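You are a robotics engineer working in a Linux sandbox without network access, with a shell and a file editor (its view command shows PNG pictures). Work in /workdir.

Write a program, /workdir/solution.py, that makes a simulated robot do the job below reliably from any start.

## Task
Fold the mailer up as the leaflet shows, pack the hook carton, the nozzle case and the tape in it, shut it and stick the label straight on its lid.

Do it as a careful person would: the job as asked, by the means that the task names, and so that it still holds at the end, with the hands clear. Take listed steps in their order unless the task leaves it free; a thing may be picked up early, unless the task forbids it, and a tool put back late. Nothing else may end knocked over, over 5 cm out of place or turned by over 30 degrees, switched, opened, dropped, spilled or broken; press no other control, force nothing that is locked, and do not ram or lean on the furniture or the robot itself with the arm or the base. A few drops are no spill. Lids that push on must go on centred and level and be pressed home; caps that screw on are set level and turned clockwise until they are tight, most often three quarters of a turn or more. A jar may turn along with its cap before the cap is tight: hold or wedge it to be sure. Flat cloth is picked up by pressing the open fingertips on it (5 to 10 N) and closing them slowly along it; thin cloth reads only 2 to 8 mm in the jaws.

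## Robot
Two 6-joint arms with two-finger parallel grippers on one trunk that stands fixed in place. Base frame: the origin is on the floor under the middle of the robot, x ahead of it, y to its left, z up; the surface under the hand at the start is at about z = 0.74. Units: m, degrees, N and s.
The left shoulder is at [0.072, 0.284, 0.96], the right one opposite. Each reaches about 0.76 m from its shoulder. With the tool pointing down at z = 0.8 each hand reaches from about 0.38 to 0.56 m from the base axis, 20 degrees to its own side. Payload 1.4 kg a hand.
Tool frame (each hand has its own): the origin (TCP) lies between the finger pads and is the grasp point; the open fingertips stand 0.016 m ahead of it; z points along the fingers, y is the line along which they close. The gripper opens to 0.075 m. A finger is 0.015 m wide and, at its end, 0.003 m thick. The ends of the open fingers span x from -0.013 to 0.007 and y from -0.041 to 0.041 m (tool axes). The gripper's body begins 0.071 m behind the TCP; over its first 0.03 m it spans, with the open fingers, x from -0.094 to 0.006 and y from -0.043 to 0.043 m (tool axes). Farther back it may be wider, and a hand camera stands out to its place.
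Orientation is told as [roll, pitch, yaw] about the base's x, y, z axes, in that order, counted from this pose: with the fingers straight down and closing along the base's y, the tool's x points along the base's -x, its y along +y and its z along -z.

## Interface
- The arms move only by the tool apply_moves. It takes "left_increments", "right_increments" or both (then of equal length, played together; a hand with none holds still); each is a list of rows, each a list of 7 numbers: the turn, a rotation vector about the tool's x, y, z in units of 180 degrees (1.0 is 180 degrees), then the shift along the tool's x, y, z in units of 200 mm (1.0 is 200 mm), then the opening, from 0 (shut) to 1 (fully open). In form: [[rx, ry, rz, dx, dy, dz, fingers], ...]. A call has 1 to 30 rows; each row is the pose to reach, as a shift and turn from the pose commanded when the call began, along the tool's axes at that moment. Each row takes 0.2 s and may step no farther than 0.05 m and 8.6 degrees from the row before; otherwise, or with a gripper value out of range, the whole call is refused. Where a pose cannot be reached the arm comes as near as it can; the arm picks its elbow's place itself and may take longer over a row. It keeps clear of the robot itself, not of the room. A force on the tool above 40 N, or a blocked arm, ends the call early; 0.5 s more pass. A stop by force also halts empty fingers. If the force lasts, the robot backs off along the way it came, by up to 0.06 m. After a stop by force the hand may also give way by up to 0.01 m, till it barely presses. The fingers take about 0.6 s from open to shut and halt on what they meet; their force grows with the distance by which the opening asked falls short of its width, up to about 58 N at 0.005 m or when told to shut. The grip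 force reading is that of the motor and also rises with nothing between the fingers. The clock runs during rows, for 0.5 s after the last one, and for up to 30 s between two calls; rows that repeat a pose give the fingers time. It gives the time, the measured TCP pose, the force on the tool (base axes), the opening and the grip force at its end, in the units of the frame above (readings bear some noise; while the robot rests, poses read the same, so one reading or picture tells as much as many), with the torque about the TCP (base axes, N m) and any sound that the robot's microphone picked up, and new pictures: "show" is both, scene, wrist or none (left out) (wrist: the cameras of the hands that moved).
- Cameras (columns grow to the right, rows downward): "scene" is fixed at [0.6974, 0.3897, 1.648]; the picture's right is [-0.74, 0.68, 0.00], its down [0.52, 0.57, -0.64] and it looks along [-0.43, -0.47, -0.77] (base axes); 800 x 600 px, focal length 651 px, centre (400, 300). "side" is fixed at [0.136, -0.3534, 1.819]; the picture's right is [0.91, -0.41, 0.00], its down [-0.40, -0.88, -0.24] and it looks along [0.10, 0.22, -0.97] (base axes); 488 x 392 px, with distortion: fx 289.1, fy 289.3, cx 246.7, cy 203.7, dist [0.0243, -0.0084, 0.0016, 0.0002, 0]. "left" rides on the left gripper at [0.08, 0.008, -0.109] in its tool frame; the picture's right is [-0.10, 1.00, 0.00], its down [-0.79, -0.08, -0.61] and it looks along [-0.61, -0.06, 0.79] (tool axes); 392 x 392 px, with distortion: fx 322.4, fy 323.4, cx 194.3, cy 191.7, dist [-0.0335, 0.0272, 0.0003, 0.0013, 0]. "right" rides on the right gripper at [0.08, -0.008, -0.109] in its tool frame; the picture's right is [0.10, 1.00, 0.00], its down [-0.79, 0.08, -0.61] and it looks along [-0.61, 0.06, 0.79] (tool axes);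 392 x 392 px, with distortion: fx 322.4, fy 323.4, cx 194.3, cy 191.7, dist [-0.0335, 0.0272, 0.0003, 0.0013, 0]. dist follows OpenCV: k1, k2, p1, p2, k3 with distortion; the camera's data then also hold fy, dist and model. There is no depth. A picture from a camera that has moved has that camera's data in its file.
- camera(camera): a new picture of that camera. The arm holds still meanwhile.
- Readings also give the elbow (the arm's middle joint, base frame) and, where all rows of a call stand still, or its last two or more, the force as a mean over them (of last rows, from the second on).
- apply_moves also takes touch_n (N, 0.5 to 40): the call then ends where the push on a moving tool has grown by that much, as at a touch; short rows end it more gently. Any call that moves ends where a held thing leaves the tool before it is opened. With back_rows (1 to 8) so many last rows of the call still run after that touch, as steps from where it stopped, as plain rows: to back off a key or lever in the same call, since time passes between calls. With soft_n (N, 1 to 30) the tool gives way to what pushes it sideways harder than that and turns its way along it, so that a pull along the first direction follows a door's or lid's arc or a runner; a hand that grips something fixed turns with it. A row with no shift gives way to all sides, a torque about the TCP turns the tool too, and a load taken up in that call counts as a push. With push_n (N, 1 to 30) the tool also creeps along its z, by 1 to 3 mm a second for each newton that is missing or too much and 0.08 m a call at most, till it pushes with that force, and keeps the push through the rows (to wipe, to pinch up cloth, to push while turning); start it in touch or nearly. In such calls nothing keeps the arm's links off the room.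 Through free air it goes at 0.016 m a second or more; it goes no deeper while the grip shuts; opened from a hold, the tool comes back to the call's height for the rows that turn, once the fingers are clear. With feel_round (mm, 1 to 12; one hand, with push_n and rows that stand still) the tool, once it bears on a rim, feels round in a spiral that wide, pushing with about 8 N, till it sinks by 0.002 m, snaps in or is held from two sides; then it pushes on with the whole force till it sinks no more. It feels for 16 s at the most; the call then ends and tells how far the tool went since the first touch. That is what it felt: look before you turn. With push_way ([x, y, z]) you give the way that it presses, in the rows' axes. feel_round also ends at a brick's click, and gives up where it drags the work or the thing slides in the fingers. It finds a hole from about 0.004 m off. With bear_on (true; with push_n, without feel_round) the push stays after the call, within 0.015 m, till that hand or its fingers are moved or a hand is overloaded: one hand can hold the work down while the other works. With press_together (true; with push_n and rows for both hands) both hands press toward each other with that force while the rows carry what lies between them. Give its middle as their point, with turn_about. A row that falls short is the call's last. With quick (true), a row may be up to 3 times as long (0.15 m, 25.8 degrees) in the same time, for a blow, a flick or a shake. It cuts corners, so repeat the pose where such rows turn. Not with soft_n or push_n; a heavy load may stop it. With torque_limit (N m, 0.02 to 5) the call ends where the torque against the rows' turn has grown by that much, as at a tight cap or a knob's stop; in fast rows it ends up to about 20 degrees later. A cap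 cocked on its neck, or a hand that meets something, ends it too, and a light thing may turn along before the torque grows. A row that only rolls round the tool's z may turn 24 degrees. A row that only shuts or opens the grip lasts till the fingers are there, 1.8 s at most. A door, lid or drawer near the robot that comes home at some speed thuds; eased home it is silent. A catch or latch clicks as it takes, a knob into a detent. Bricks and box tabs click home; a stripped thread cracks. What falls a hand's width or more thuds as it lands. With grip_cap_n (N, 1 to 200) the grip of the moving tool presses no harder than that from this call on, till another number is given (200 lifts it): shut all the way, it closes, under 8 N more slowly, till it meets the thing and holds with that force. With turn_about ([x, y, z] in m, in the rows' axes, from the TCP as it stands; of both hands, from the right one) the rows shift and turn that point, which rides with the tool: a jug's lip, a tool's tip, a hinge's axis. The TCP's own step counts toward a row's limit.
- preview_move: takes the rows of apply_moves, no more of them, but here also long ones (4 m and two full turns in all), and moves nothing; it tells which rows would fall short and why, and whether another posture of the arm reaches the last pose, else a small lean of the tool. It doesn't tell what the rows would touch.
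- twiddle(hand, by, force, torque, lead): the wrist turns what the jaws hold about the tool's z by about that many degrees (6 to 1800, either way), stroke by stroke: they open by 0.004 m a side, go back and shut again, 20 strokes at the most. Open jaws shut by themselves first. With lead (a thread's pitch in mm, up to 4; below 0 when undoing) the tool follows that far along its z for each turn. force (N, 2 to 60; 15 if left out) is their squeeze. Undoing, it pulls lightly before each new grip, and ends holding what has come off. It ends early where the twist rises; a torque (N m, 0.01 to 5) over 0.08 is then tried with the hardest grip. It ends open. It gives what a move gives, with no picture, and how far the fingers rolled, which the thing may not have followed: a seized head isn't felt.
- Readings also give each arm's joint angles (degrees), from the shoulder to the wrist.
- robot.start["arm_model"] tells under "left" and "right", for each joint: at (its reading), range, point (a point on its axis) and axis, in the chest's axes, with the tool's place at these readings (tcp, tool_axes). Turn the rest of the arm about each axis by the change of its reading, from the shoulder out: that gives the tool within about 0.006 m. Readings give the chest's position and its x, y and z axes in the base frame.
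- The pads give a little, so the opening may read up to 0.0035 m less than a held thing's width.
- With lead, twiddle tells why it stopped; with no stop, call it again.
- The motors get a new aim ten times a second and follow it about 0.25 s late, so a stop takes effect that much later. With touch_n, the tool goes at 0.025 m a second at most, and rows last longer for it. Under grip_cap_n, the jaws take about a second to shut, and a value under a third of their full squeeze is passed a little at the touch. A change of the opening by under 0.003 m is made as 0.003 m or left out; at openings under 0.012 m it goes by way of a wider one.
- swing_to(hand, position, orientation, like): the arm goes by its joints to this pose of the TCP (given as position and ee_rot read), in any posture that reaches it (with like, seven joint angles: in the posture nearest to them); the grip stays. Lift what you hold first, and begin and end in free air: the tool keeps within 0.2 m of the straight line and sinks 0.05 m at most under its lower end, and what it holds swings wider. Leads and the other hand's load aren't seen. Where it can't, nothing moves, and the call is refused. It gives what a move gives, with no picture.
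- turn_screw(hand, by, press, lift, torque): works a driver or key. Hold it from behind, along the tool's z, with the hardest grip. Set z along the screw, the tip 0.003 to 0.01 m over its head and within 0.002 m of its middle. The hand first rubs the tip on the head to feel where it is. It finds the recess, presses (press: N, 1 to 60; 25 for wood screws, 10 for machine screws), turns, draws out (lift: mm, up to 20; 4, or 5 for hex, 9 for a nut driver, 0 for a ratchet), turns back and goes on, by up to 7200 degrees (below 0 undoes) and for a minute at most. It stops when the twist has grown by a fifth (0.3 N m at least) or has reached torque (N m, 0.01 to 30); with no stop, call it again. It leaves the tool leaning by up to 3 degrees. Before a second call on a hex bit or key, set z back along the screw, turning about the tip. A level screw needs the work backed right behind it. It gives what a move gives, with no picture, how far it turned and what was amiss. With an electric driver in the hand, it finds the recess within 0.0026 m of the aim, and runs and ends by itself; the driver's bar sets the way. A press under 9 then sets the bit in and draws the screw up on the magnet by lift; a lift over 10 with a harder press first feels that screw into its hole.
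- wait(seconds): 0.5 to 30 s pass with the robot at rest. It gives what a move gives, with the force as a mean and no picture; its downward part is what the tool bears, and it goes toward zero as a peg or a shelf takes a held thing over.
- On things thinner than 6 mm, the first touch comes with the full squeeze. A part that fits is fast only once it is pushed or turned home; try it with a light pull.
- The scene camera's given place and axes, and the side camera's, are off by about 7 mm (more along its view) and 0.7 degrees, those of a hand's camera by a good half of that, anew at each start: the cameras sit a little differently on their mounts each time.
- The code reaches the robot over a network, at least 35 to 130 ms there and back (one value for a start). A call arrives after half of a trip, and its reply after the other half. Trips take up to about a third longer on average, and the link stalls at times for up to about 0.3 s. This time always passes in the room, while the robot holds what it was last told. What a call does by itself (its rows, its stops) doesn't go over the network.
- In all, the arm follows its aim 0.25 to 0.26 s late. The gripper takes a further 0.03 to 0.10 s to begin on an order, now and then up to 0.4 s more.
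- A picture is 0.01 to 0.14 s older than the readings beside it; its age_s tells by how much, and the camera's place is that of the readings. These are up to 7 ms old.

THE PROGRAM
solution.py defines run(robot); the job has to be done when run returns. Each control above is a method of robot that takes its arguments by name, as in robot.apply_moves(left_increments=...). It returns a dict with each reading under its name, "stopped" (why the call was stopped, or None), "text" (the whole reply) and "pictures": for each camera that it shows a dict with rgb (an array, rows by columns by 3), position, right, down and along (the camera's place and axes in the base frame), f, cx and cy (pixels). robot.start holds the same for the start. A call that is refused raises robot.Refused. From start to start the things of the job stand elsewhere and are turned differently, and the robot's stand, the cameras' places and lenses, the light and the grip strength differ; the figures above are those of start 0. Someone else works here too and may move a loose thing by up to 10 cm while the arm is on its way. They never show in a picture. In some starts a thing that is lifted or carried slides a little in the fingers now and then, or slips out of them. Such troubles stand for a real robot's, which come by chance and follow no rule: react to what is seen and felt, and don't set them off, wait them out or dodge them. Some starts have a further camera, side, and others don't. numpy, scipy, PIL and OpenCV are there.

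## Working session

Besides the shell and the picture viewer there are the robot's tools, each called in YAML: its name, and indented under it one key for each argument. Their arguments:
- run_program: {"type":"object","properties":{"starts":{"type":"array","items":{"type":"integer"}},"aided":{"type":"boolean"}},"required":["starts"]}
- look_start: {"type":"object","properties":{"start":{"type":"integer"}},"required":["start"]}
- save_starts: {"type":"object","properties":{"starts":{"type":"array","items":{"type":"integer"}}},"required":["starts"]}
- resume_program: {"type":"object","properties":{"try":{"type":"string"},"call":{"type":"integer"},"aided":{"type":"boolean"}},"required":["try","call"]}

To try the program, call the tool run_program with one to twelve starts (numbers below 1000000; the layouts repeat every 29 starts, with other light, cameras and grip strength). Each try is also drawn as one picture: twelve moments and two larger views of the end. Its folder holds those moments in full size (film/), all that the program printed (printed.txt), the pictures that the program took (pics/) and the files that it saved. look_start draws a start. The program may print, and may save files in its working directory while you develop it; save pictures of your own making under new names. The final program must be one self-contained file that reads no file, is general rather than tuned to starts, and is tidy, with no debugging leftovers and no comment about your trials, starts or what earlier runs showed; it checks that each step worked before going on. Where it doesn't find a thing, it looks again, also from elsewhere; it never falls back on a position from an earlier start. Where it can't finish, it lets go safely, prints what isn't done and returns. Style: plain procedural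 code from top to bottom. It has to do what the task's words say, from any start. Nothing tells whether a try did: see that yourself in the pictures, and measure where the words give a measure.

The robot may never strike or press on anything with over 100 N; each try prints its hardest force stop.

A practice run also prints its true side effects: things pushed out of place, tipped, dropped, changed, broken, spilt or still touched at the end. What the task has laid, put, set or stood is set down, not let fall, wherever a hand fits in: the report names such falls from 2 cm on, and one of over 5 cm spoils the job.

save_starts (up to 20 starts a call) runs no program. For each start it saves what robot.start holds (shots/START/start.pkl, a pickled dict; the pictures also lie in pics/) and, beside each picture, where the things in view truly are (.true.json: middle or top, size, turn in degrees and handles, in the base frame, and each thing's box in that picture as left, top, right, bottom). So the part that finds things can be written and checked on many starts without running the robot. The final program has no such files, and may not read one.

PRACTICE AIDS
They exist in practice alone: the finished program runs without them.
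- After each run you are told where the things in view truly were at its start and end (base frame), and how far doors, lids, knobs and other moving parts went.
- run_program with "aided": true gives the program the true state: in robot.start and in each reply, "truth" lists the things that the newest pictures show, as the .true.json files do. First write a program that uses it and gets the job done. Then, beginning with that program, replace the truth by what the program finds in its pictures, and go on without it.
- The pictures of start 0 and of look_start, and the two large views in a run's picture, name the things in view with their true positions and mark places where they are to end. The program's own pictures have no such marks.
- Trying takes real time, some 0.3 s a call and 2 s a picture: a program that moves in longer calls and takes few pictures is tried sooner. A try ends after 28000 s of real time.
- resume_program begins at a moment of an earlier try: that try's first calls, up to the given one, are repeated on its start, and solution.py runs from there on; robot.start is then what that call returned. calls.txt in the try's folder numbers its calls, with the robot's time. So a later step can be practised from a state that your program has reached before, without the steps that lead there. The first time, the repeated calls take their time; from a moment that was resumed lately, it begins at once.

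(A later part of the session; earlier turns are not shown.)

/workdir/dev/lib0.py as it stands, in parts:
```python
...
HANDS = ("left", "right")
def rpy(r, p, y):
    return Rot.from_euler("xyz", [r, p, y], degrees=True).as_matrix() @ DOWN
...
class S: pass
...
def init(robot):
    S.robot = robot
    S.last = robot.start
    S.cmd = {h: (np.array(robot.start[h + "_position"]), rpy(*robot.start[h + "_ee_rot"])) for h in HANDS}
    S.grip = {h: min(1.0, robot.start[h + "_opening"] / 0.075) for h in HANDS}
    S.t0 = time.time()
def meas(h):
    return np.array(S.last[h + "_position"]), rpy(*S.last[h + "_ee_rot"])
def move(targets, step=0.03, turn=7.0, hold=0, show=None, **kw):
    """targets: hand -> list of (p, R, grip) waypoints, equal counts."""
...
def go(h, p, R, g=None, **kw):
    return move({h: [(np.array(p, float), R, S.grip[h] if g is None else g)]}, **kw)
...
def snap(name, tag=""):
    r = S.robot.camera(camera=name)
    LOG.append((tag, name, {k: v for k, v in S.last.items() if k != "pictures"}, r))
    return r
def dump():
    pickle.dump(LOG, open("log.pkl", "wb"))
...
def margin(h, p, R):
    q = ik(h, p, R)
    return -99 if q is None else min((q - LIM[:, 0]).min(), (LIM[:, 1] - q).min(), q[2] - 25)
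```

View /workdir/v/a.png

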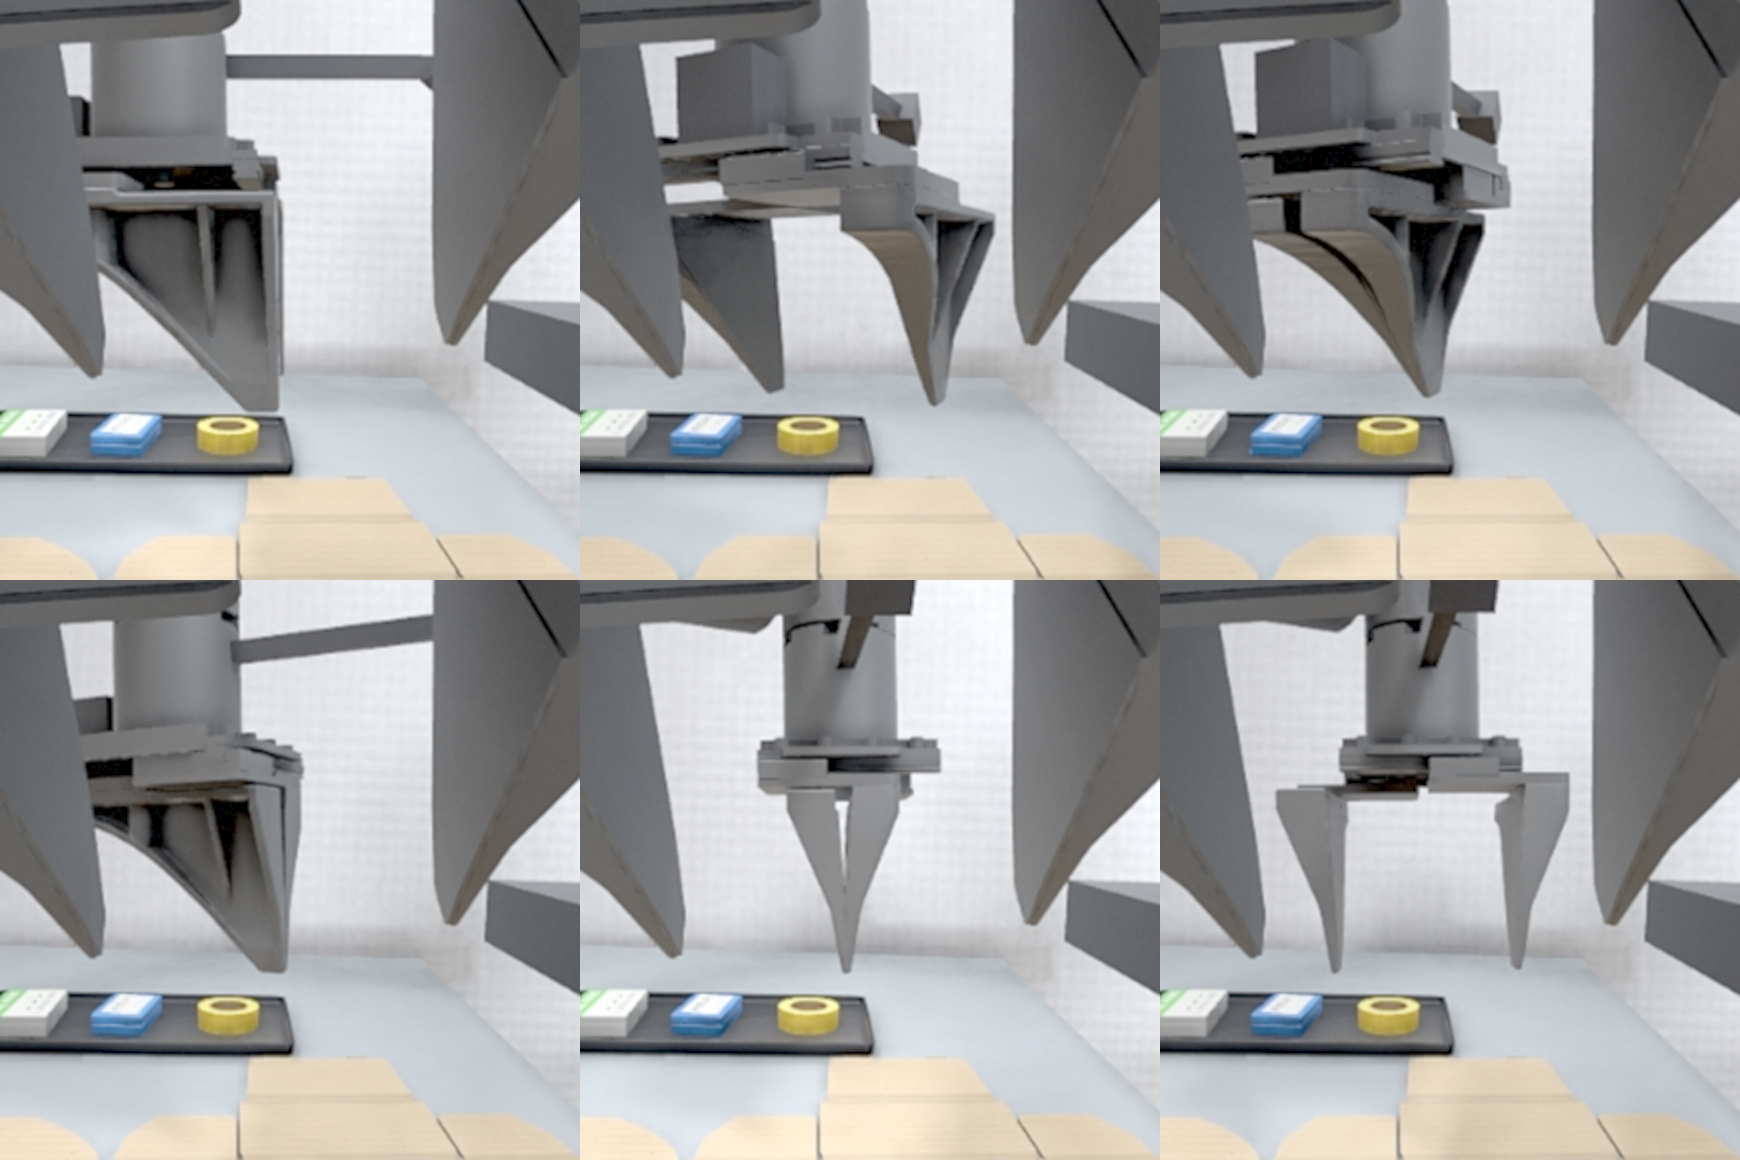

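```bash
cd /workdir; cat > dev/vis0.py <<'EOF'
import numpy as np, cv2, json, glob, pickle
def cam_of(c):
    R = np.array([c["right"], c["down"], c["along"]], float)
    U, _, V = np.linalg.svd(R); R = U @ V
    K = np.array([[c["f"], 0, c["cx"]], [0, c.get("fy", c["f"]), c["cy"]], [0, 0, 1]])
    return dict(R=R, p=np.array(c["position"], float), K=K, d=np.array(c.get("dist", np.zeros(5)), float))
def proj(cam, X):
    Y = (np.asarray(X) - cam["p"]) @ cam["R"].T
    x, y = Y[..., 0] / Y[..., 2], Y[..., 1] / Y[..., 2]
    k1, k2, p1, p2, k3 = cam["d"]; r2 = x * x + y * y
    g = 1 + r2 * (k1 + r2 * (k2 + r2 * k3))
    xd = x * g + 2 * p1 * x * y + p2 * (r2 + 2 * x * x); yd = y * g + p1 * (r2 + 2 * y * y) + 2 * p2 * x * y
    K = cam["K"]
    return np.stack([K[0, 0] * xd + K[0, 2], K[1, 1] * yd + K[1, 2]], -1)
def truth(st):
    T = {}
    for f in glob.glob(f"/workdir/shots/{st}/pics/*.true.json"):
        for t in json.load(open(f))["things"]: T[t["name"]] = t
    return T
def frame(T):
    a = np.radians(T["mailer"]["yaw"] + 90)
    return np.array(T["mailer"]["centre"]), np.array([[np.cos(a), -np.sin(a), 0], [np.sin(a), np.cos(a), 0], [0, 0, 1]])
def rect(rgb, cam, c, R, s=2.5, u=(-135, 300), v=(-245, 245), z=0.0015):
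    U, V = np.meshgrid(np.arange(u[1], u[0], -1 / s), np.arange(v[1], v[0], -1 / s), indexing="ij")
    X = np.stack([U / 1000, V / 1000, U * 0 + z], -1) @ R.T + c
    P = proj(cam, X).astype(np.float32)
    return cv2.remap(rgb, P[..., 0], P[..., 1], cv2.INTER_CUBIC)
EOF
python3 -c "
import sys; sys.path.insert(0,'dev')
from vis0 import *
st=26
s=pickle.load(open(f'shots/{st}/start.pkl','rb'))
c,R=frame(truth(st))
p=s['pictures']['scene']
im=rect(p['rgb'],cam_of(p),c,R,s=3)[...,::-1].copy()
for u in range(-100,300,50):
    cv2.line(im,(0,(300-u)*3),(2000,(300-u)*3),(255,0,0),1); cv2.putText(im,str(u),(0,(300-u)*3),0,.6,(0,0,255),1)
for v in range(-200,250,50):
    cv2.line(im,((245-v)*3,0),((245-v)*3,2000),(255,0,0),1); cv2.putText(im,str(v),((245-v)*3,15),0,.6,(0,0,255),1)
cv2.imwrite('v/a.png',im)
"
```

```text
(no output)
```

View /workdir/v/a.png

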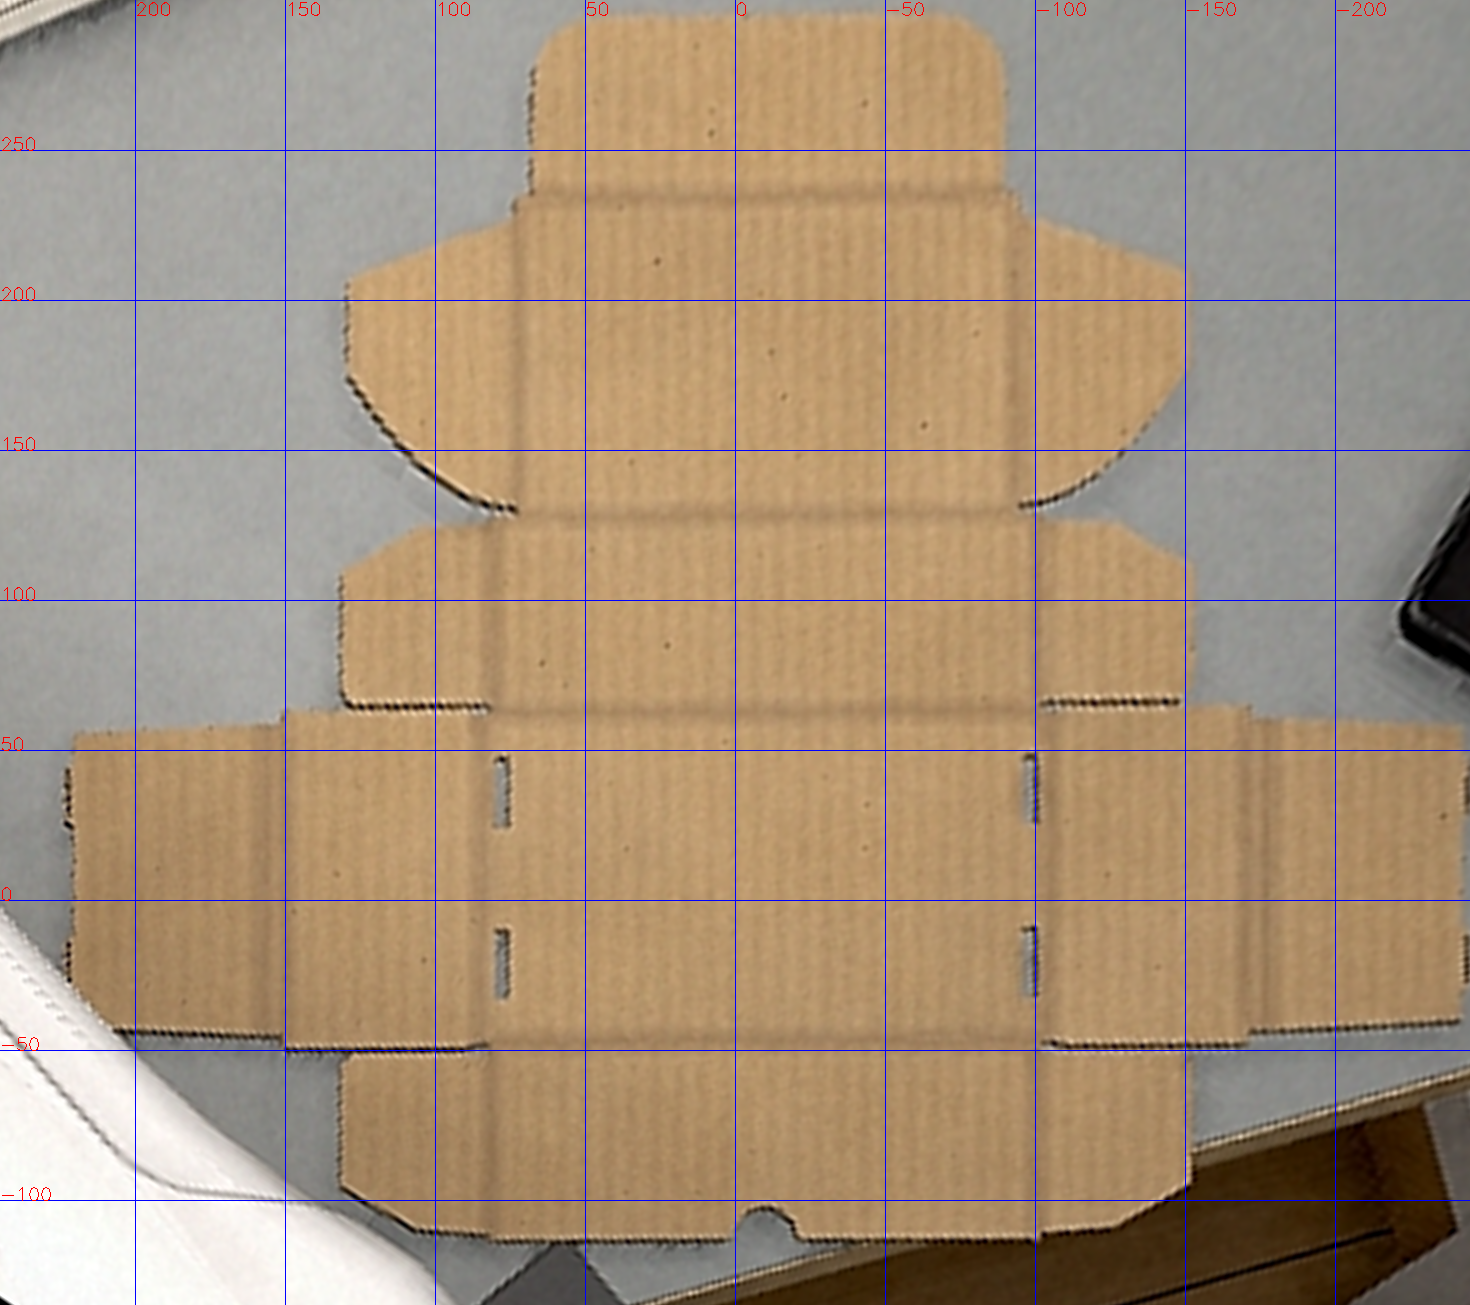

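```bash
cd /workdir; cat > dev/e1.py <<'EOF'
def run(robot):
    init(robot)
    T = {t["name"]: t for t in robot.start["truth"]}
    c = np.array(T["mailer"]["centre"])
    rng = np.random.default_rng(1)
    home = {"left": [0.30, 0.35, 0.97], "right": [0.30, -0.35, 0.97]}
    move({h: [(np.array(home[h]), rpy(0, 0, 0), 0.0)] for h in HANDS})
    snap("scene")
    for h, sg in (("left", 1), ("right", -1)):
        n = 0
        while n < 26:
            p = c + [rng.uniform(-0.03, 0.16), sg * rng.uniform(-0.05, 0.2), rng.uniform(0.09, 0.2)]
            R = Rot.from_rotvec([*rng.uniform(-0.6, 0.6, 2), 0]).as_matrix() @ rpy(0, 0, -sg * rng.uniform(-30, 130))
            if margin(h, p, R) < 8: continue
            cp = p + R @ [0.08, 0, -0.109]; d = R @ [-0.45, 0, 0.89]
            if d[2] > -0.5 or cp[0] < 0.22: continue
            hit = cp + d * (0.74 - cp[2]) / d[2]
            if abs(hit[0] - c[0] - 0.05) > 0.1 or abs(hit[1] - c[1]) > 0.15: continue
            r = go(h, p, R, hold=2, step=0.04)
            if "short" in r["text"]:
                print(r["text"]); S.cmd[h] = meas(h)
            print(h, np.round(1000 * (meas(h)[0] - S.cmd[h][0]), 1), np.round(np.degrees(Rot.from_matrix(meas(h)[1] @ S.cmd[h][1].T).as_rotvec()), 1)) if n % 6 == 0 else 0
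            snap(h, "cal"); n += 1
        go(h, home[h], rpy(0, 0, 0))
    dump()
EOF
cat dev/lib0.py dev/e1.py > solution.py
```

```text
(no output)
```

run_program:
  starts: [28,3]
  aided: true

```text
start 28: the program ran to its end; ended at 173 s after 108 calls; force stops 0; side effects: none; picture: runs/006_start28/film.png
truly, at the start (base frame, m): mailer middle [0.33, 0.002, 0.741], turned -86.0 degrees; hook carton middle [0.574, -0.285, 0.752], turned -83.0 degrees; mailer inside top [0.334, 0.002, 0.743], turned -86.0 degrees; nozzle case middle [0.494, -0.289, 0.752], turned -93.0 degrees; tape middle [0.414, -0.293, 0.752], turned 93.0 degrees; label middle [0.349, 0.374, 0.815], turned -88.0 degrees; mailer left outer wall middle [0.321, 0.127, 0.741], turned to -0.0 degrees (shut 90.0, open 0.0); mailer left wall top middle [0.319, 0.163, 0.741], turned to 0.0 degrees (shut 90.0, open 0.0); mailer left back ear middle [0.407, 0.121, 0.741], turned to 0.0 degrees (shut 90.0, open 0.0); mailer left front ear middle [0.237, 0.109, 0.741], turned to -0.0 degrees (shut 90.0, open 0.0); mailer left inner wall middle [0.316, 0.198, 0.741], turned to 0.0 degrees (shut 90.0, open 0.0); mailer back wall middle [0.416, 0.007, 0.741], turned to -0.0 degrees (shut 90.0, open 0.0); mailer front wall middle [0.244, -0.004, 0.741], turned to 0.0 degrees (shut 90.0, open 0.0); mailer left lid wing middle [0.494, 0.119, 0.741], turned to 0.0 degrees (shut 90.0, open 0.0); mailer lid middle [0.501, 0.013, 0.741], turned to -0.0 degrees (shut 90.0, open 0.0); mailer right outer wall middle [0.338, -0.124, 0.741], turned to -0.0 degrees (shut 90.0, open 0.0)
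truly, at the end (base frame, m): mailer middle [0.33, 0.002, 0.741], turned -86.0 degrees; hook carton middle [0.574, -0.285, 0.752], turned -83.0 degrees; mailer inside top [0.334, 0.002, 0.743], turned -86.0 degrees; nozzle case middle [0.494, -0.289, 0.752], turned -93.0 degrees; tape middle [0.414, -0.293, 0.752], turned 93.0 degrees; label middle [0.349, 0.374, 0.815], turned -88.0 degrees; label feeder middle [0.386, 0.375, 0.777], turned -88.0 degrees; mailer left inner wall middle [0.316, 0.198, 0.741], turned to 0.0 degrees (shut 90.0, open 0.0); mailer right inner wall middle [0.343, -0.195, 0.741], turned to 0.0 degrees (shut 90.0, open 0.0); mailer left wall top middle [0.319, 0.163, 0.741], turned to 0.0 degrees (shut 90.0, open 0.0); mailer right wall top middle [0.341, -0.16, 0.741], turned to 0.0 degrees (shut 90.0, open 0.0); order tray middle [0.494, -0.289, 0.746], turned -87.0 degrees; mailer left outer wall middle [0.321, 0.127, 0.741], turned to -0.0 degrees (shut 90.0, open 0.0); mailer right outer wall middle [0.338, -0.124, 0.741], turned to -0.0 degrees (shut 90.0, open 0.0); mailer right front ear middle [0.252, -0.118, 0.741], turned to -0.0 degrees (shut 90.0, open 0.0); mailer left front ear middle [0.237, 0.109, 0.741], turned to -0.0 degrees (shut 90.0, open 0.0)
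truly, parts that move: mailer left outer wall turns from 90 (shut) to 0 (open) degrees: -0 at the start, -0 to -0 on the way, -0 at the end; mailer left wall top turns from 90 (shut) to 0 (open) degrees: 0 at the start, 0 to 0 on the way, 0 at the end; mailer left back ear turns from 90 (shut) to 0 (open) degrees: 0 at the start, 0 to 0 on the way, 0 at the end; mailer left front ear turns from 90 (shut) to 0 (open) degrees: -0 at the start, -0 to -0 on the way, -0 at the end; mailer left inner wall turns from 90 (shut) to 0 (open) degrees: 0 at the start, 0 to 0 on the way, 0 at the end; mailer back wall turns from 90 (shut) to 0 (open) degrees: -0 at the start, -0 to -0 on the way, -0 at the end; mailer front wall turns from 90 (shut) to 0 (open) degrees: 0 at the start, 0 to 0 on the way, 0 at the end; mailer left lid wing turns from 90 (shut) to 0 (open) degrees: 0 at the start, 0 to 0 on the way, 0 at the end
left [-0.4  0.4  0.2] [-0.3  0.2  0.2]
left [ 0.1  0.3 -0.6] [ 0.2 -0.1 -0.3]
left [ 1.1 -0.3  0.9] [-0.2  0.   0.2]
left [ 0.3  1.5 -0.9] [0.3 0.  0.2]
left [-0.3  0.9  0.2] [-0.1  0.1  0.1]
right [-1.9 -1.1 -0.3] [-0.1 -0.2  0.1]
right [ 0.4 -0.4  2.1] [-0.  -0.2  0.3]
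right [0.7 0.4 2. ] [ 0.1 -0.  -0.2]
right [-0.5 -0.3 -0.9] [-0.2  0.2 -0.3]
t: 152.0
left_position: [0.3001, 0.3506, 0.9709]
left_ee_rot: [0.3, 0.1, -0.2]
left_ft_force: [-0.9, 0.5, -1.1]
left_wrist_torque: [-0.01, 0.0, -0.01]
left_opening: 0.0
left_grip_force: 42.8
left_joint angles: [-9.9, 3.7, 0.0, 102.9, 73.5, 90.3, -10.1]
left_elbow: [0.096, 0.3061, 1.223]
right_position: [0.4594, -0.106, 0.8604]
right_ee_rot: [13.7, -4.2, 75.9]
right_ft_force: [-4.5, -2.5, -0.5]
right_wrist_torque: [-0.06, 0.01, 0.02]
right_opening: 0.0
right_grip_force: 42.0
right_joint angles: [25.8, 62.2, 0.0, 38.1, 87.7, 78.1, -51.4]
right_elbow: [0.2879, -0.19, 1.083]
right hand out of reach, approached as far as the arm can: row 6 (row 6: joint 4 at its end (1 is at the shoulder); short by 0.007 m and 3.0 degrees)
right joints allow a turn about the tool's z of: [0.0, -60.0]
chest position: [-0.0, 0.0001, 0.96]
chest axes: [[1.0, 0.0, 0.0], [0.0, 1.0, 0.0], [0.0, 0.0, 1.0]]
right [-1.6  1.2 -1.2] [0.1 0.  0.2]

start 3: the program ran to its end; ended at 175 s after 108 calls; force stops 0; side effects: none; picture: runs/006_start3/film.png
truly, at the start (base frame, m): mailer middle [0.383, 0.001, 0.741], turned -93.0 degrees; hook carton middle [0.496, -0.471, 0.752], turned -171.0 degrees; mailer inside top [0.387, 0.0, 0.743], turned -93.0 degrees; nozzle case middle [0.489, -0.391, 0.752], turned 179.0 degrees; tape middle [0.483, -0.311, 0.752], turned 5.0 degrees; label middle [0.387, 0.372, 0.815], turned -120.0 degrees; label feeder middle [0.419, 0.353, 0.777], turned -120.0 degrees; mailer right inner wall middle [0.373, -0.196, 0.741], turned to 0.0 degrees (shut 90.0, open 0.0); mailer right wall top middle [0.375, -0.161, 0.741], turned to 0.0 degrees (shut 90.0, open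 0.0); mailer right outer wall middle [0.377, -0.125, 0.741], turned to -0.0 degrees (shut 90.0, open 0.0); mailer right front ear middle [0.292, -0.109, 0.741], turned to -0.0 degrees (shut 90.0, open 0.0); mailer left inner wall middle [0.392, 0.197, 0.741], turned to 0.0 degrees (shut 90.0, open 0.0); order tray middle [0.489, -0.391, 0.746], turned -175.0 degrees; mailer right back ear middle [0.462, -0.117, 0.741], turned to 0.0 degrees (shut 90.0, open 0.0); mailer left wall top middle [0.39, 0.162, 0.741], turned to 0.0 degrees (shut 90.0, open 0.0); mailer left front ear middle [0.303, 0.118, 0.741], turned to -0.0 degrees (shut 90.0, open 0.0)
truly, at the end (base frame, m): mailer middle [0.383, 0.001, 0.741], turned -93.0 degrees; hook carton middle [0.496, -0.471, 0.752], turned -171.0 degrees; mailer inside top [0.387, 0.0, 0.743], turned -93.0 degrees; nozzle case middle [0.489, -0.391, 0.752], turned 179.0 degrees; tape middle [0.483, -0.311, 0.752], turned 5.0 degrees; label middle [0.387, 0.372, 0.815], turned -120.0 degrees; label feeder middle [0.419, 0.353, 0.777], turned -120.0 degrees; mailer right inner wall middle [0.373, -0.196, 0.741], turned to 0.0 degrees (shut 90.0, open 0.0); mailer left inner wall middle [0.392, 0.197, 0.741], turned to 0.0 degrees (shut 90.0, open 0.0); order tray middle [0.489, -0.391, 0.746], turned -175.0 degrees; mailer right wall top middle [0.375, -0.161, 0.741], turned to 0.0 degrees (shut 90.0, open 0.0); mailer left wall top middle [0.39, 0.162, 0.741], turned to 0.0 degrees (shut 90.0, open 0.0); mailer left front ear middle [0.303, 0.118, 0.741], turned to -0.0 degrees (shut 90.0, open 0.0); mailer right outer wall middle [0.377, -0.125, 0.741], turned to -0.0 degrees (shut 90.0, open 0.0); mailer right front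 ear middle [0.292, -0.109, 0.741], turned to -0.0 degrees (shut 90.0, open 0.0); mailer left outer wall middle [0.389, 0.126, 0.741], turned to -0.0 degrees (shut 90.0, open 0.0)
truly, parts that move: mailer right inner wall turns from 90 (shut) to 0 (open) degrees: 0 at the start, 0 to 0 on the way, 0 at the end; mailer right wall top turns from 90 (shut) to 0 (open) degrees: 0 at the start, 0 to 0 on the way, 0 at the end; mailer right outer wall turns from 90 (shut) to 0 (open) degrees: -0 at the start, -0 to -0 on the way, -0 at the end; mailer right front ear turns from 90 (shut) to 0 (open) degrees: -0 at the start, -0 to -0 on the way, -0 at the end; mailer left inner wall turns from 90 (shut) to 0 (open) degrees: 0 at the start, 0 to 0 on the way, 0 at the end; mailer right back ear turns from 90 (shut) to 0 (open) degrees: 0 at the start, 0 to 0 on the way, 0 at the end; mailer left wall top turns from 90 (shut) to 0 (open) degrees: 0 at the start, 0 to 0 on the way, 0 at the end; mailer left front ear turns from 90 (shut) to 0 (open) degrees: -0 at the start, -0 to -0 on the way, -0 at the end
left [-1.   1.3  0.7] [-0.   0.   0.3]
left [-0.3 -0.4  1.8] [-0.1  0.   0.1]
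left [1.3 0.5 0.8] [ 0.1 -0.3 -0.1]
left [0.7 0.3 0.2] [ 0.  -0.1 -0.1]
left [ 0.4  0.3 -0.4] [ 0.2  0.1 -0.1]
right [ 2.1 -0.9  0.9] [ 0.  -0.1  0. ]
right [-0.4 -0.3  1.1] [ 0.2  0.3 -0.3]
right [ 0.1 -0.7 -0.7] [-0.3 -0.4  0.3]
right [1.  0.1 0.2] [ 0.1 -0.  -0. ]
right [-1.4 -0.2 -0.6] [ 0.4 -0.1 -0.3]
```

```bash
cd /workdir; cat > dev/fit0.py <<'EOF'
import sys; sys.path.insert(0, "/workdir/dev")
from vis0 import *
from lib0 import rpy, Rot
from scipy.ndimage import map_coordinates
# half outline (u, v) mm, going from the front notch round the left side to the flap
HALF = [(-118.5, 11), (-118.5, 89), None, (-116.5, 91), (-115, 116), (-101, 139.5), (-60, 139.5), None,
        (-55.5, 143), (-55.5, 158), None, (-51, 160), (-47.5, 227.5), (-42, 227.5), None, (-14, 227.5), (14, 227.5), None, (42, 227.5), (47.5, 227.5), (51, 160), None, (55.5, 158), (55.5, 143), None,
        (60, 139.5), (101, 139.5), (115, 116), (116, 104), None, (127, 103), (135, 114), (148, 127), (165, 138), (196, 138), (217, 84), None, (226, 77.5), (263, 77.5), (273, 75), (280, 68), (283, 58), (283, 0), None,
        (17, 84.5), (39, 84.5), None, (39, 89), (17, 89), None, (-39, 84.5), (-17, 84.5), None, (-17, 89), (-39, 89)]
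def samples(half=HALF, gap=4.0):
    P, N, I = [], [], []
    for i, (a, b) in enumerate(zip(half, half[1:])):
        if a is None or b is None: continue
        a, b = np.array(a, float), np.array(b, float); L = np.linalg.norm(b - a); n = max(1, int((L - 3) / gap))
        t = (b - a) / L; out = np.array([-t[1], t[0]])
        for k in range(n):
            for m in (1, -1):
                P.append((a + t * (1.5 + (L - 3) * (k + 0.5) / n)) * [1, m]); N.append(out * [1, m]); I.append(i)
    P, N = np.array(P) / 1000, np.array(N)
    return np.c_[P, np.full(len(P), 0.003)], np.c_[N, np.zeros(len(N))], np.array(I)
def feat(rgb):
    f = cv2.GaussianBlur(rgb.astype(np.float32), (0, 0), 0.7)
    return f[..., 0] - f[..., 2], f.mean(2)
def fit(rgb, cam, c, R, P, N, ranges=(40, 25, 15, 8, 5, 3, 3), prior=(0.02, 0.1)):
    ch, lum = feat(rgb)
    X = P @ R.T + c; Nw = N @ R.T
    cam0 = cam; x = np.zeros(6)
    def at(x): return dict(cam0, p=cam0["p"] + x[:3], R=cam0["R"] @ Rot.from_rotvec(x[3:]).as_matrix().T)
    H, W = ch.shape
    for rg in ranges:
        cam = at(x)
        z = (X - cam["p"]) @ cam["R"][2]
        uv = proj(cam, X); t = proj(cam, X + 0.001 * np.cross(Nw, [0, 0, 1])) - uv
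        n = np.c_[-t[:, 1], t[:, 0]]; n /= np.linalg.norm(n, axis=1)[:, None]
        n *= np.sign(((proj(cam, X + 0.001 * Nw) - uv) * n).sum(1))[:, None]
        s = np.arange(-rg - 3, rg + 3.01, 0.5)
        Q = uv[:, None] + s[None, :, None] * n[:, None]
        v = map_coordinates(ch, [Q[..., 1], Q[..., 0]], order=1, cval=np.nan)
        l = map_coordinates(lum, [Q[..., 1], Q[..., 0]], order=1, cval=np.nan)
        g = v[:, 4:-8] - v[:, 8:-4]
        g = np.where((l[:, 12:] > 85) & (l[:, :-12] > 110), g, 0); g = np.nan_to_num(g)
        k = g.argmax(1); i = np.arange(len(k)); gm = g[i, k]
        ok = (gm > 15) & (k > 0) & (k < g.shape[1] - 1) & (z > 0.05) & (np.abs((X - cam["p"]) @ cam["R"][:2].T).max(1) < 0.75 * z)
        k = np.clip(k, 1, g.shape[1] - 2); a, b = g[i, k - 1], g[i, k + 1]
        d = s[6:-6][k] + 0.5 * np.clip(0.5 * (a - b) / np.minimum(a + b - 2 * gm, -1e-6), -1, 1)
        tg = uv + d[:, None] * n
        for _ in range(5):
            r = ((proj(at(x), X) - tg) * n).sum(1)[ok]
            J = np.stack([(((proj(at(x + e * 1e-5), X) - tg) * n).sum(1)[ok] - r) / 1e-5 for e in np.eye(6)], 1)
            w = 1 / (1 + (r / max(0.5, rg / 5)) ** 2)
            Pr = np.diag([1 / prior[0] ** 2] * 3 + [1 / prior[1] ** 2] * 3) * max(1, rg / 3) ** 3
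            A = J.T @ (w[:, None] * J) + Pr
            x = x - np.linalg.solve(A, J.T @ (w * r) + Pr @ x)
    return at(x), x, ok, r, tg, np.linalg.inv(A)
if __name__ == "__main__":
    run, st = sys.argv[1], int(sys.argv[2])
    L = pickle.load(open(f"/workdir/runs/{run}/log.pkl", "rb"))
    c, R = frame(truth(st)); c[2] = 0.74
    P, N, I = samples()
    out = []; ims = []
    for tag, h, rd, r in L:
        if tag != "cal": continue
        pic = r["pictures"][h]; cam = cam_of(pic)
        cam2, x, ok, res, tg, C = fit(pic["rgb"], cam, c, R, P, N)
        out.append((h, rd, cam, cam2, ok, res, tg, C))
        p = np.array(rd[h + "_position"]); dR = Rot.from_rotvec(x[3:])
        if len(out) % 3 == 0: print(h, ok.sum(), "rms %.2f" % np.median(np.abs(res)), "dcam", np.round(x[:3] * 1000, 1), np.round(np.degrees(x[3:]), 1), "dtcp", np.round(1000 * (cam2["p"] + dR.apply(p - cam["p"]) - p), 1), np.round(rd[h + "_joint angles"]))
        im = pic["rgb"][..., ::-1].copy()
        for q in proj(cam2, P @ R.T + c)[ok]: cv2.circle(im, tuple(int(round(a)) for a in q), 1, (0, 0, 255), -1)
        ims.append(im)
    pickle.dump(out, open(f"/workdir/v/cal_{run}.pkl", "wb"))
    ims = ims[::4][:12]
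    cv2.imwrite("/workdir/v/a.png", np.vstack([np.hstack(ims[i:i + 4]) for i in (0, 4, 8)]))
EOF
python3 dev/fit0.py 006_start3 3; python3 dev/fit0.py 006_start28 28
```

```text
left 116 rms 0.22 dcam [-10.   -1.9  -0.7] [ 0.4 -2.4  1.4] dtcp [-4.3 -0.   0.9] [ 45.  32.   0.  90.  40.  90. -17.]
left 181 rms 0.26 dcam [-4.3 -0.7  0. ] [ 1.1 -2.2  0.4] dtcp [0.2 1.8 0.5] [ 14.  34.   0.  77.  76.  78. -18.]
left 101 rms 0.10 dcam [-6.7 -5.1 -2.5] [ 0.3 -2.2  0.6] dtcp [-4.  -3.7  1.8] [ 39.  35.   0.  89.  53. 112.  47.]
left 99 rms 0.20 dcam [-4.8  4.8  5.3] [-0.3 -1.5  1. ] dtcp [-1.   4.4  5.9] [ 22.  20.   0. 128.  -9.  72. -96.]
left 114 rms 0.26 dcam [-9.1 -2.3  0.7] [ 0.8 -2.7  0.9] dtcp [-3.  -0.   1.8] [ 43.  52.   0.  51.  77.  92. -13.]
left 124 rms 0.16 dcam [-7.3  4.7  3.9] [-0.8 -2.3  0.6] dtcp [-1.9  3.2  5. ] [ 50.  21.   0. 108.  31. 107. -77.]
left 143 rms 0.15 dcam [-8.1  0.4  0.3] [ 0.6 -1.8  1.3] dtcp [-4.3  2.9  2.1] [ 32.  22.   0. 100.  31.  79.  -2.]
left 76 rms 0.19 dcam [-3.6 -0.9  4.6] [ 0.2 -1.9  0.2] dtcp [ 0.5 -0.6  3.9] [ 54.  39.   0.  79.  58.  99. -57.]
right 105 rms 0.14 dcam [ 0.1 -0.3 -2. ] [-2.5  1.5  1.3] dtcp [-2.9 -2.1 -5.7] [ 19.  21.   0. 106.  41.  84.  16.]
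right 140 rms 0.18 dcam [ 6.5 -3.3 -1.3] [-3.3  1.   1.4] dtcp [ 3.1 -9.5 -5.1] [ 49.  45.   0.  56.  77. 107. -36.]
right 163 rms 0.19 dcam [ 4.7 -1.5 -5.5] [-2.9  1.2  0.9] dtcp [  1.5  -5.2 -11.2] [ 27.  -1.   0. 129.  19.  79. -77.]
right 113 rms 0.20 dcam [ 3.4 -1.5 -0.6] [-1.8  0.6  1.5] dtcp [-0.3 -3.5 -4.3] [ 25.  58.   0.  53.  74.  53. -21.]
right 115 rms 0.28 dcam [ 1.6  0.8 -2.3] [-2.1  1.5  1.1] dtcp [-1.6 -0.9 -6.1] [14. 38.  0. 84. 45. 68. 22.]
right 156 rms 0.22 dcam [ 5.  -6.1 -3.5] [-3.7  1.1  1.1] dtcp [ 3.1 -9.2 -6.8] [ 49.  34.   0.  80.  56. 109.  29.]
right 142 rms 0.15 dcam [ 4.1 -1.6  0.3] [-2.3  0.9  1.5] dtcp [ 0.3 -4.2 -3.9] [27. 41.  0. 76. 63. 65. -8.]
right 118 rms 0.21 dcam [ 2.4 -3.3 -3.8] [-3.9  0.6  0.4] dtcp [  1.1  -7.1 -11.4] [ 44.  33.   0. 101.  12.  96. -31.]
right 106 rms 0.18 dcam [ 9.2 -0.9  0.5] [-4.1  0.7  1.4] dtcp [ 6.8 -8.  -2.8] [ 60.  56.   0.  56.  69. 125. -27.]
left 159 rms 0.25 dcam [ 4.  -2.7  0.4] [1.9 2.  4.1] dtcp [ 0.9  3.9 -1.5] [39. 42.  0. 78. 78. 95.  0.]
left 159 rms 0.21 dcam [ -8.4  12.2 -11. ] [0.3 4.  3.9] dtcp [-8.9 10.4 -9.1] [ 29.  19.   0. 104.  44.  82. -91.]
left 105 rms 0.16 dcam [ 2.9 12.9 -8.9] [2.  1.9 3.4] dtcp [  1.9  17.2 -10.7] [ 66.  27.   0.  95.  53. 113. -58.]
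left 102 rms 0.15 dcam [15.2  0.4 -4.4] [1.7 1.6 4.1] dtcp [ 8.4  9.  -4.8] [ 47.  43.   0.  73.  80. 111.  67.]
left 132 rms 0.12 dcam [ -6.9   8.  -10.5] [0.6 4.  3.4] dtcp [ -6.8   9.  -11.7] [ 40.   5.   0. 115.  38.  88. -61.]
left 141 rms 0.19 dcam [-0.6  5.2 -3.4] [1.8 2.3 4.2] dtcp [-0.9 10.6 -6.2] [ 50.  32.   0.  88.  61. 102. -28.]
left 143 rms 0.23 dcam [16.1 -3.2  4.1] [1.6 4.9 3.5] dtcp [ 6.7  3.7 -1.2] [26. 33.  0. 78. 66. 66. 50.]
left 122 rms 0.20 dcam [ 2.7 -5.9  9.1] [0.7 4.6 4. ] dtcp [ 1.3 -2.3  5.1] [ 10.  46.   0.  79.  66.  65. -25.]
right 194 rms 0.26 dcam [ 8.7  0.5 -3.2] [ 1.8  1.4 -2.3] dtcp [ 8.2  3.1 -2. ] [19. 39.  0. 81. 77. 54. 22.]
right 158 rms 0.17 dcam [ 5.1 -0.4 -9.6] [ 1.3  2.2 -2.3] dtcp [ 2.9  1.1 -9.5] [43. 40.  0. 73. 75. 89. -7.]
right 111 rms 0.33 dcam [10.4 -2.5 -3.6] [ 1.   2.7 -1.4] dtcp [ 5.7 -2.6 -7. ] [39. 56.  0. 42. 80. 88. 36.]
right 127 rms 0.26 dcam [ 6.9  1.4 -2.9] [ 2.2  1.1 -2.2] dtcp [ 7.2  3.8 -1.5] [12. 41.  0. 84. 65. 64.  7.]
right 201 rms 0.21 dcam [-1.5  4.8 -7.6] [ 2.8  2.  -0.9] dtcp [-1.2  7.3 -1.5] [ 15.  10.   0. 107.  50.  62. -68.]
right 134 rms 0.18 dcam [  4.7   2.9 -13.1] [-0.2  3.3  0.2] dtcp [ -0.8   2.5 -14.1] [ 60.  17.   0. 104.  36. 101. -44.]
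right 142 rms 0.24 dcam [ -4.8  -2.9 -13.6] [ 2.6  2.  -2.1] dtcp [-5.8  3.6 -8.6] [ 24.  52.   0.  64.  71.  89. -88.]
right 154 rms 0.16 dcam [ 2.1  3.  -9. ] [ 1.1  2.5 -0.4] dtcp [-0.6  4.  -9.7] [ 43.  14.   0. 109.  34.  94. -23.]
right 104 rms 0.26 dcam [ 6.9  0.3 -5.9] [ 1.8  1.7 -2.4] dtcp [ 5.   2.7 -5.6] [27. 48.  0. 70. 77. 78. 10.]
```

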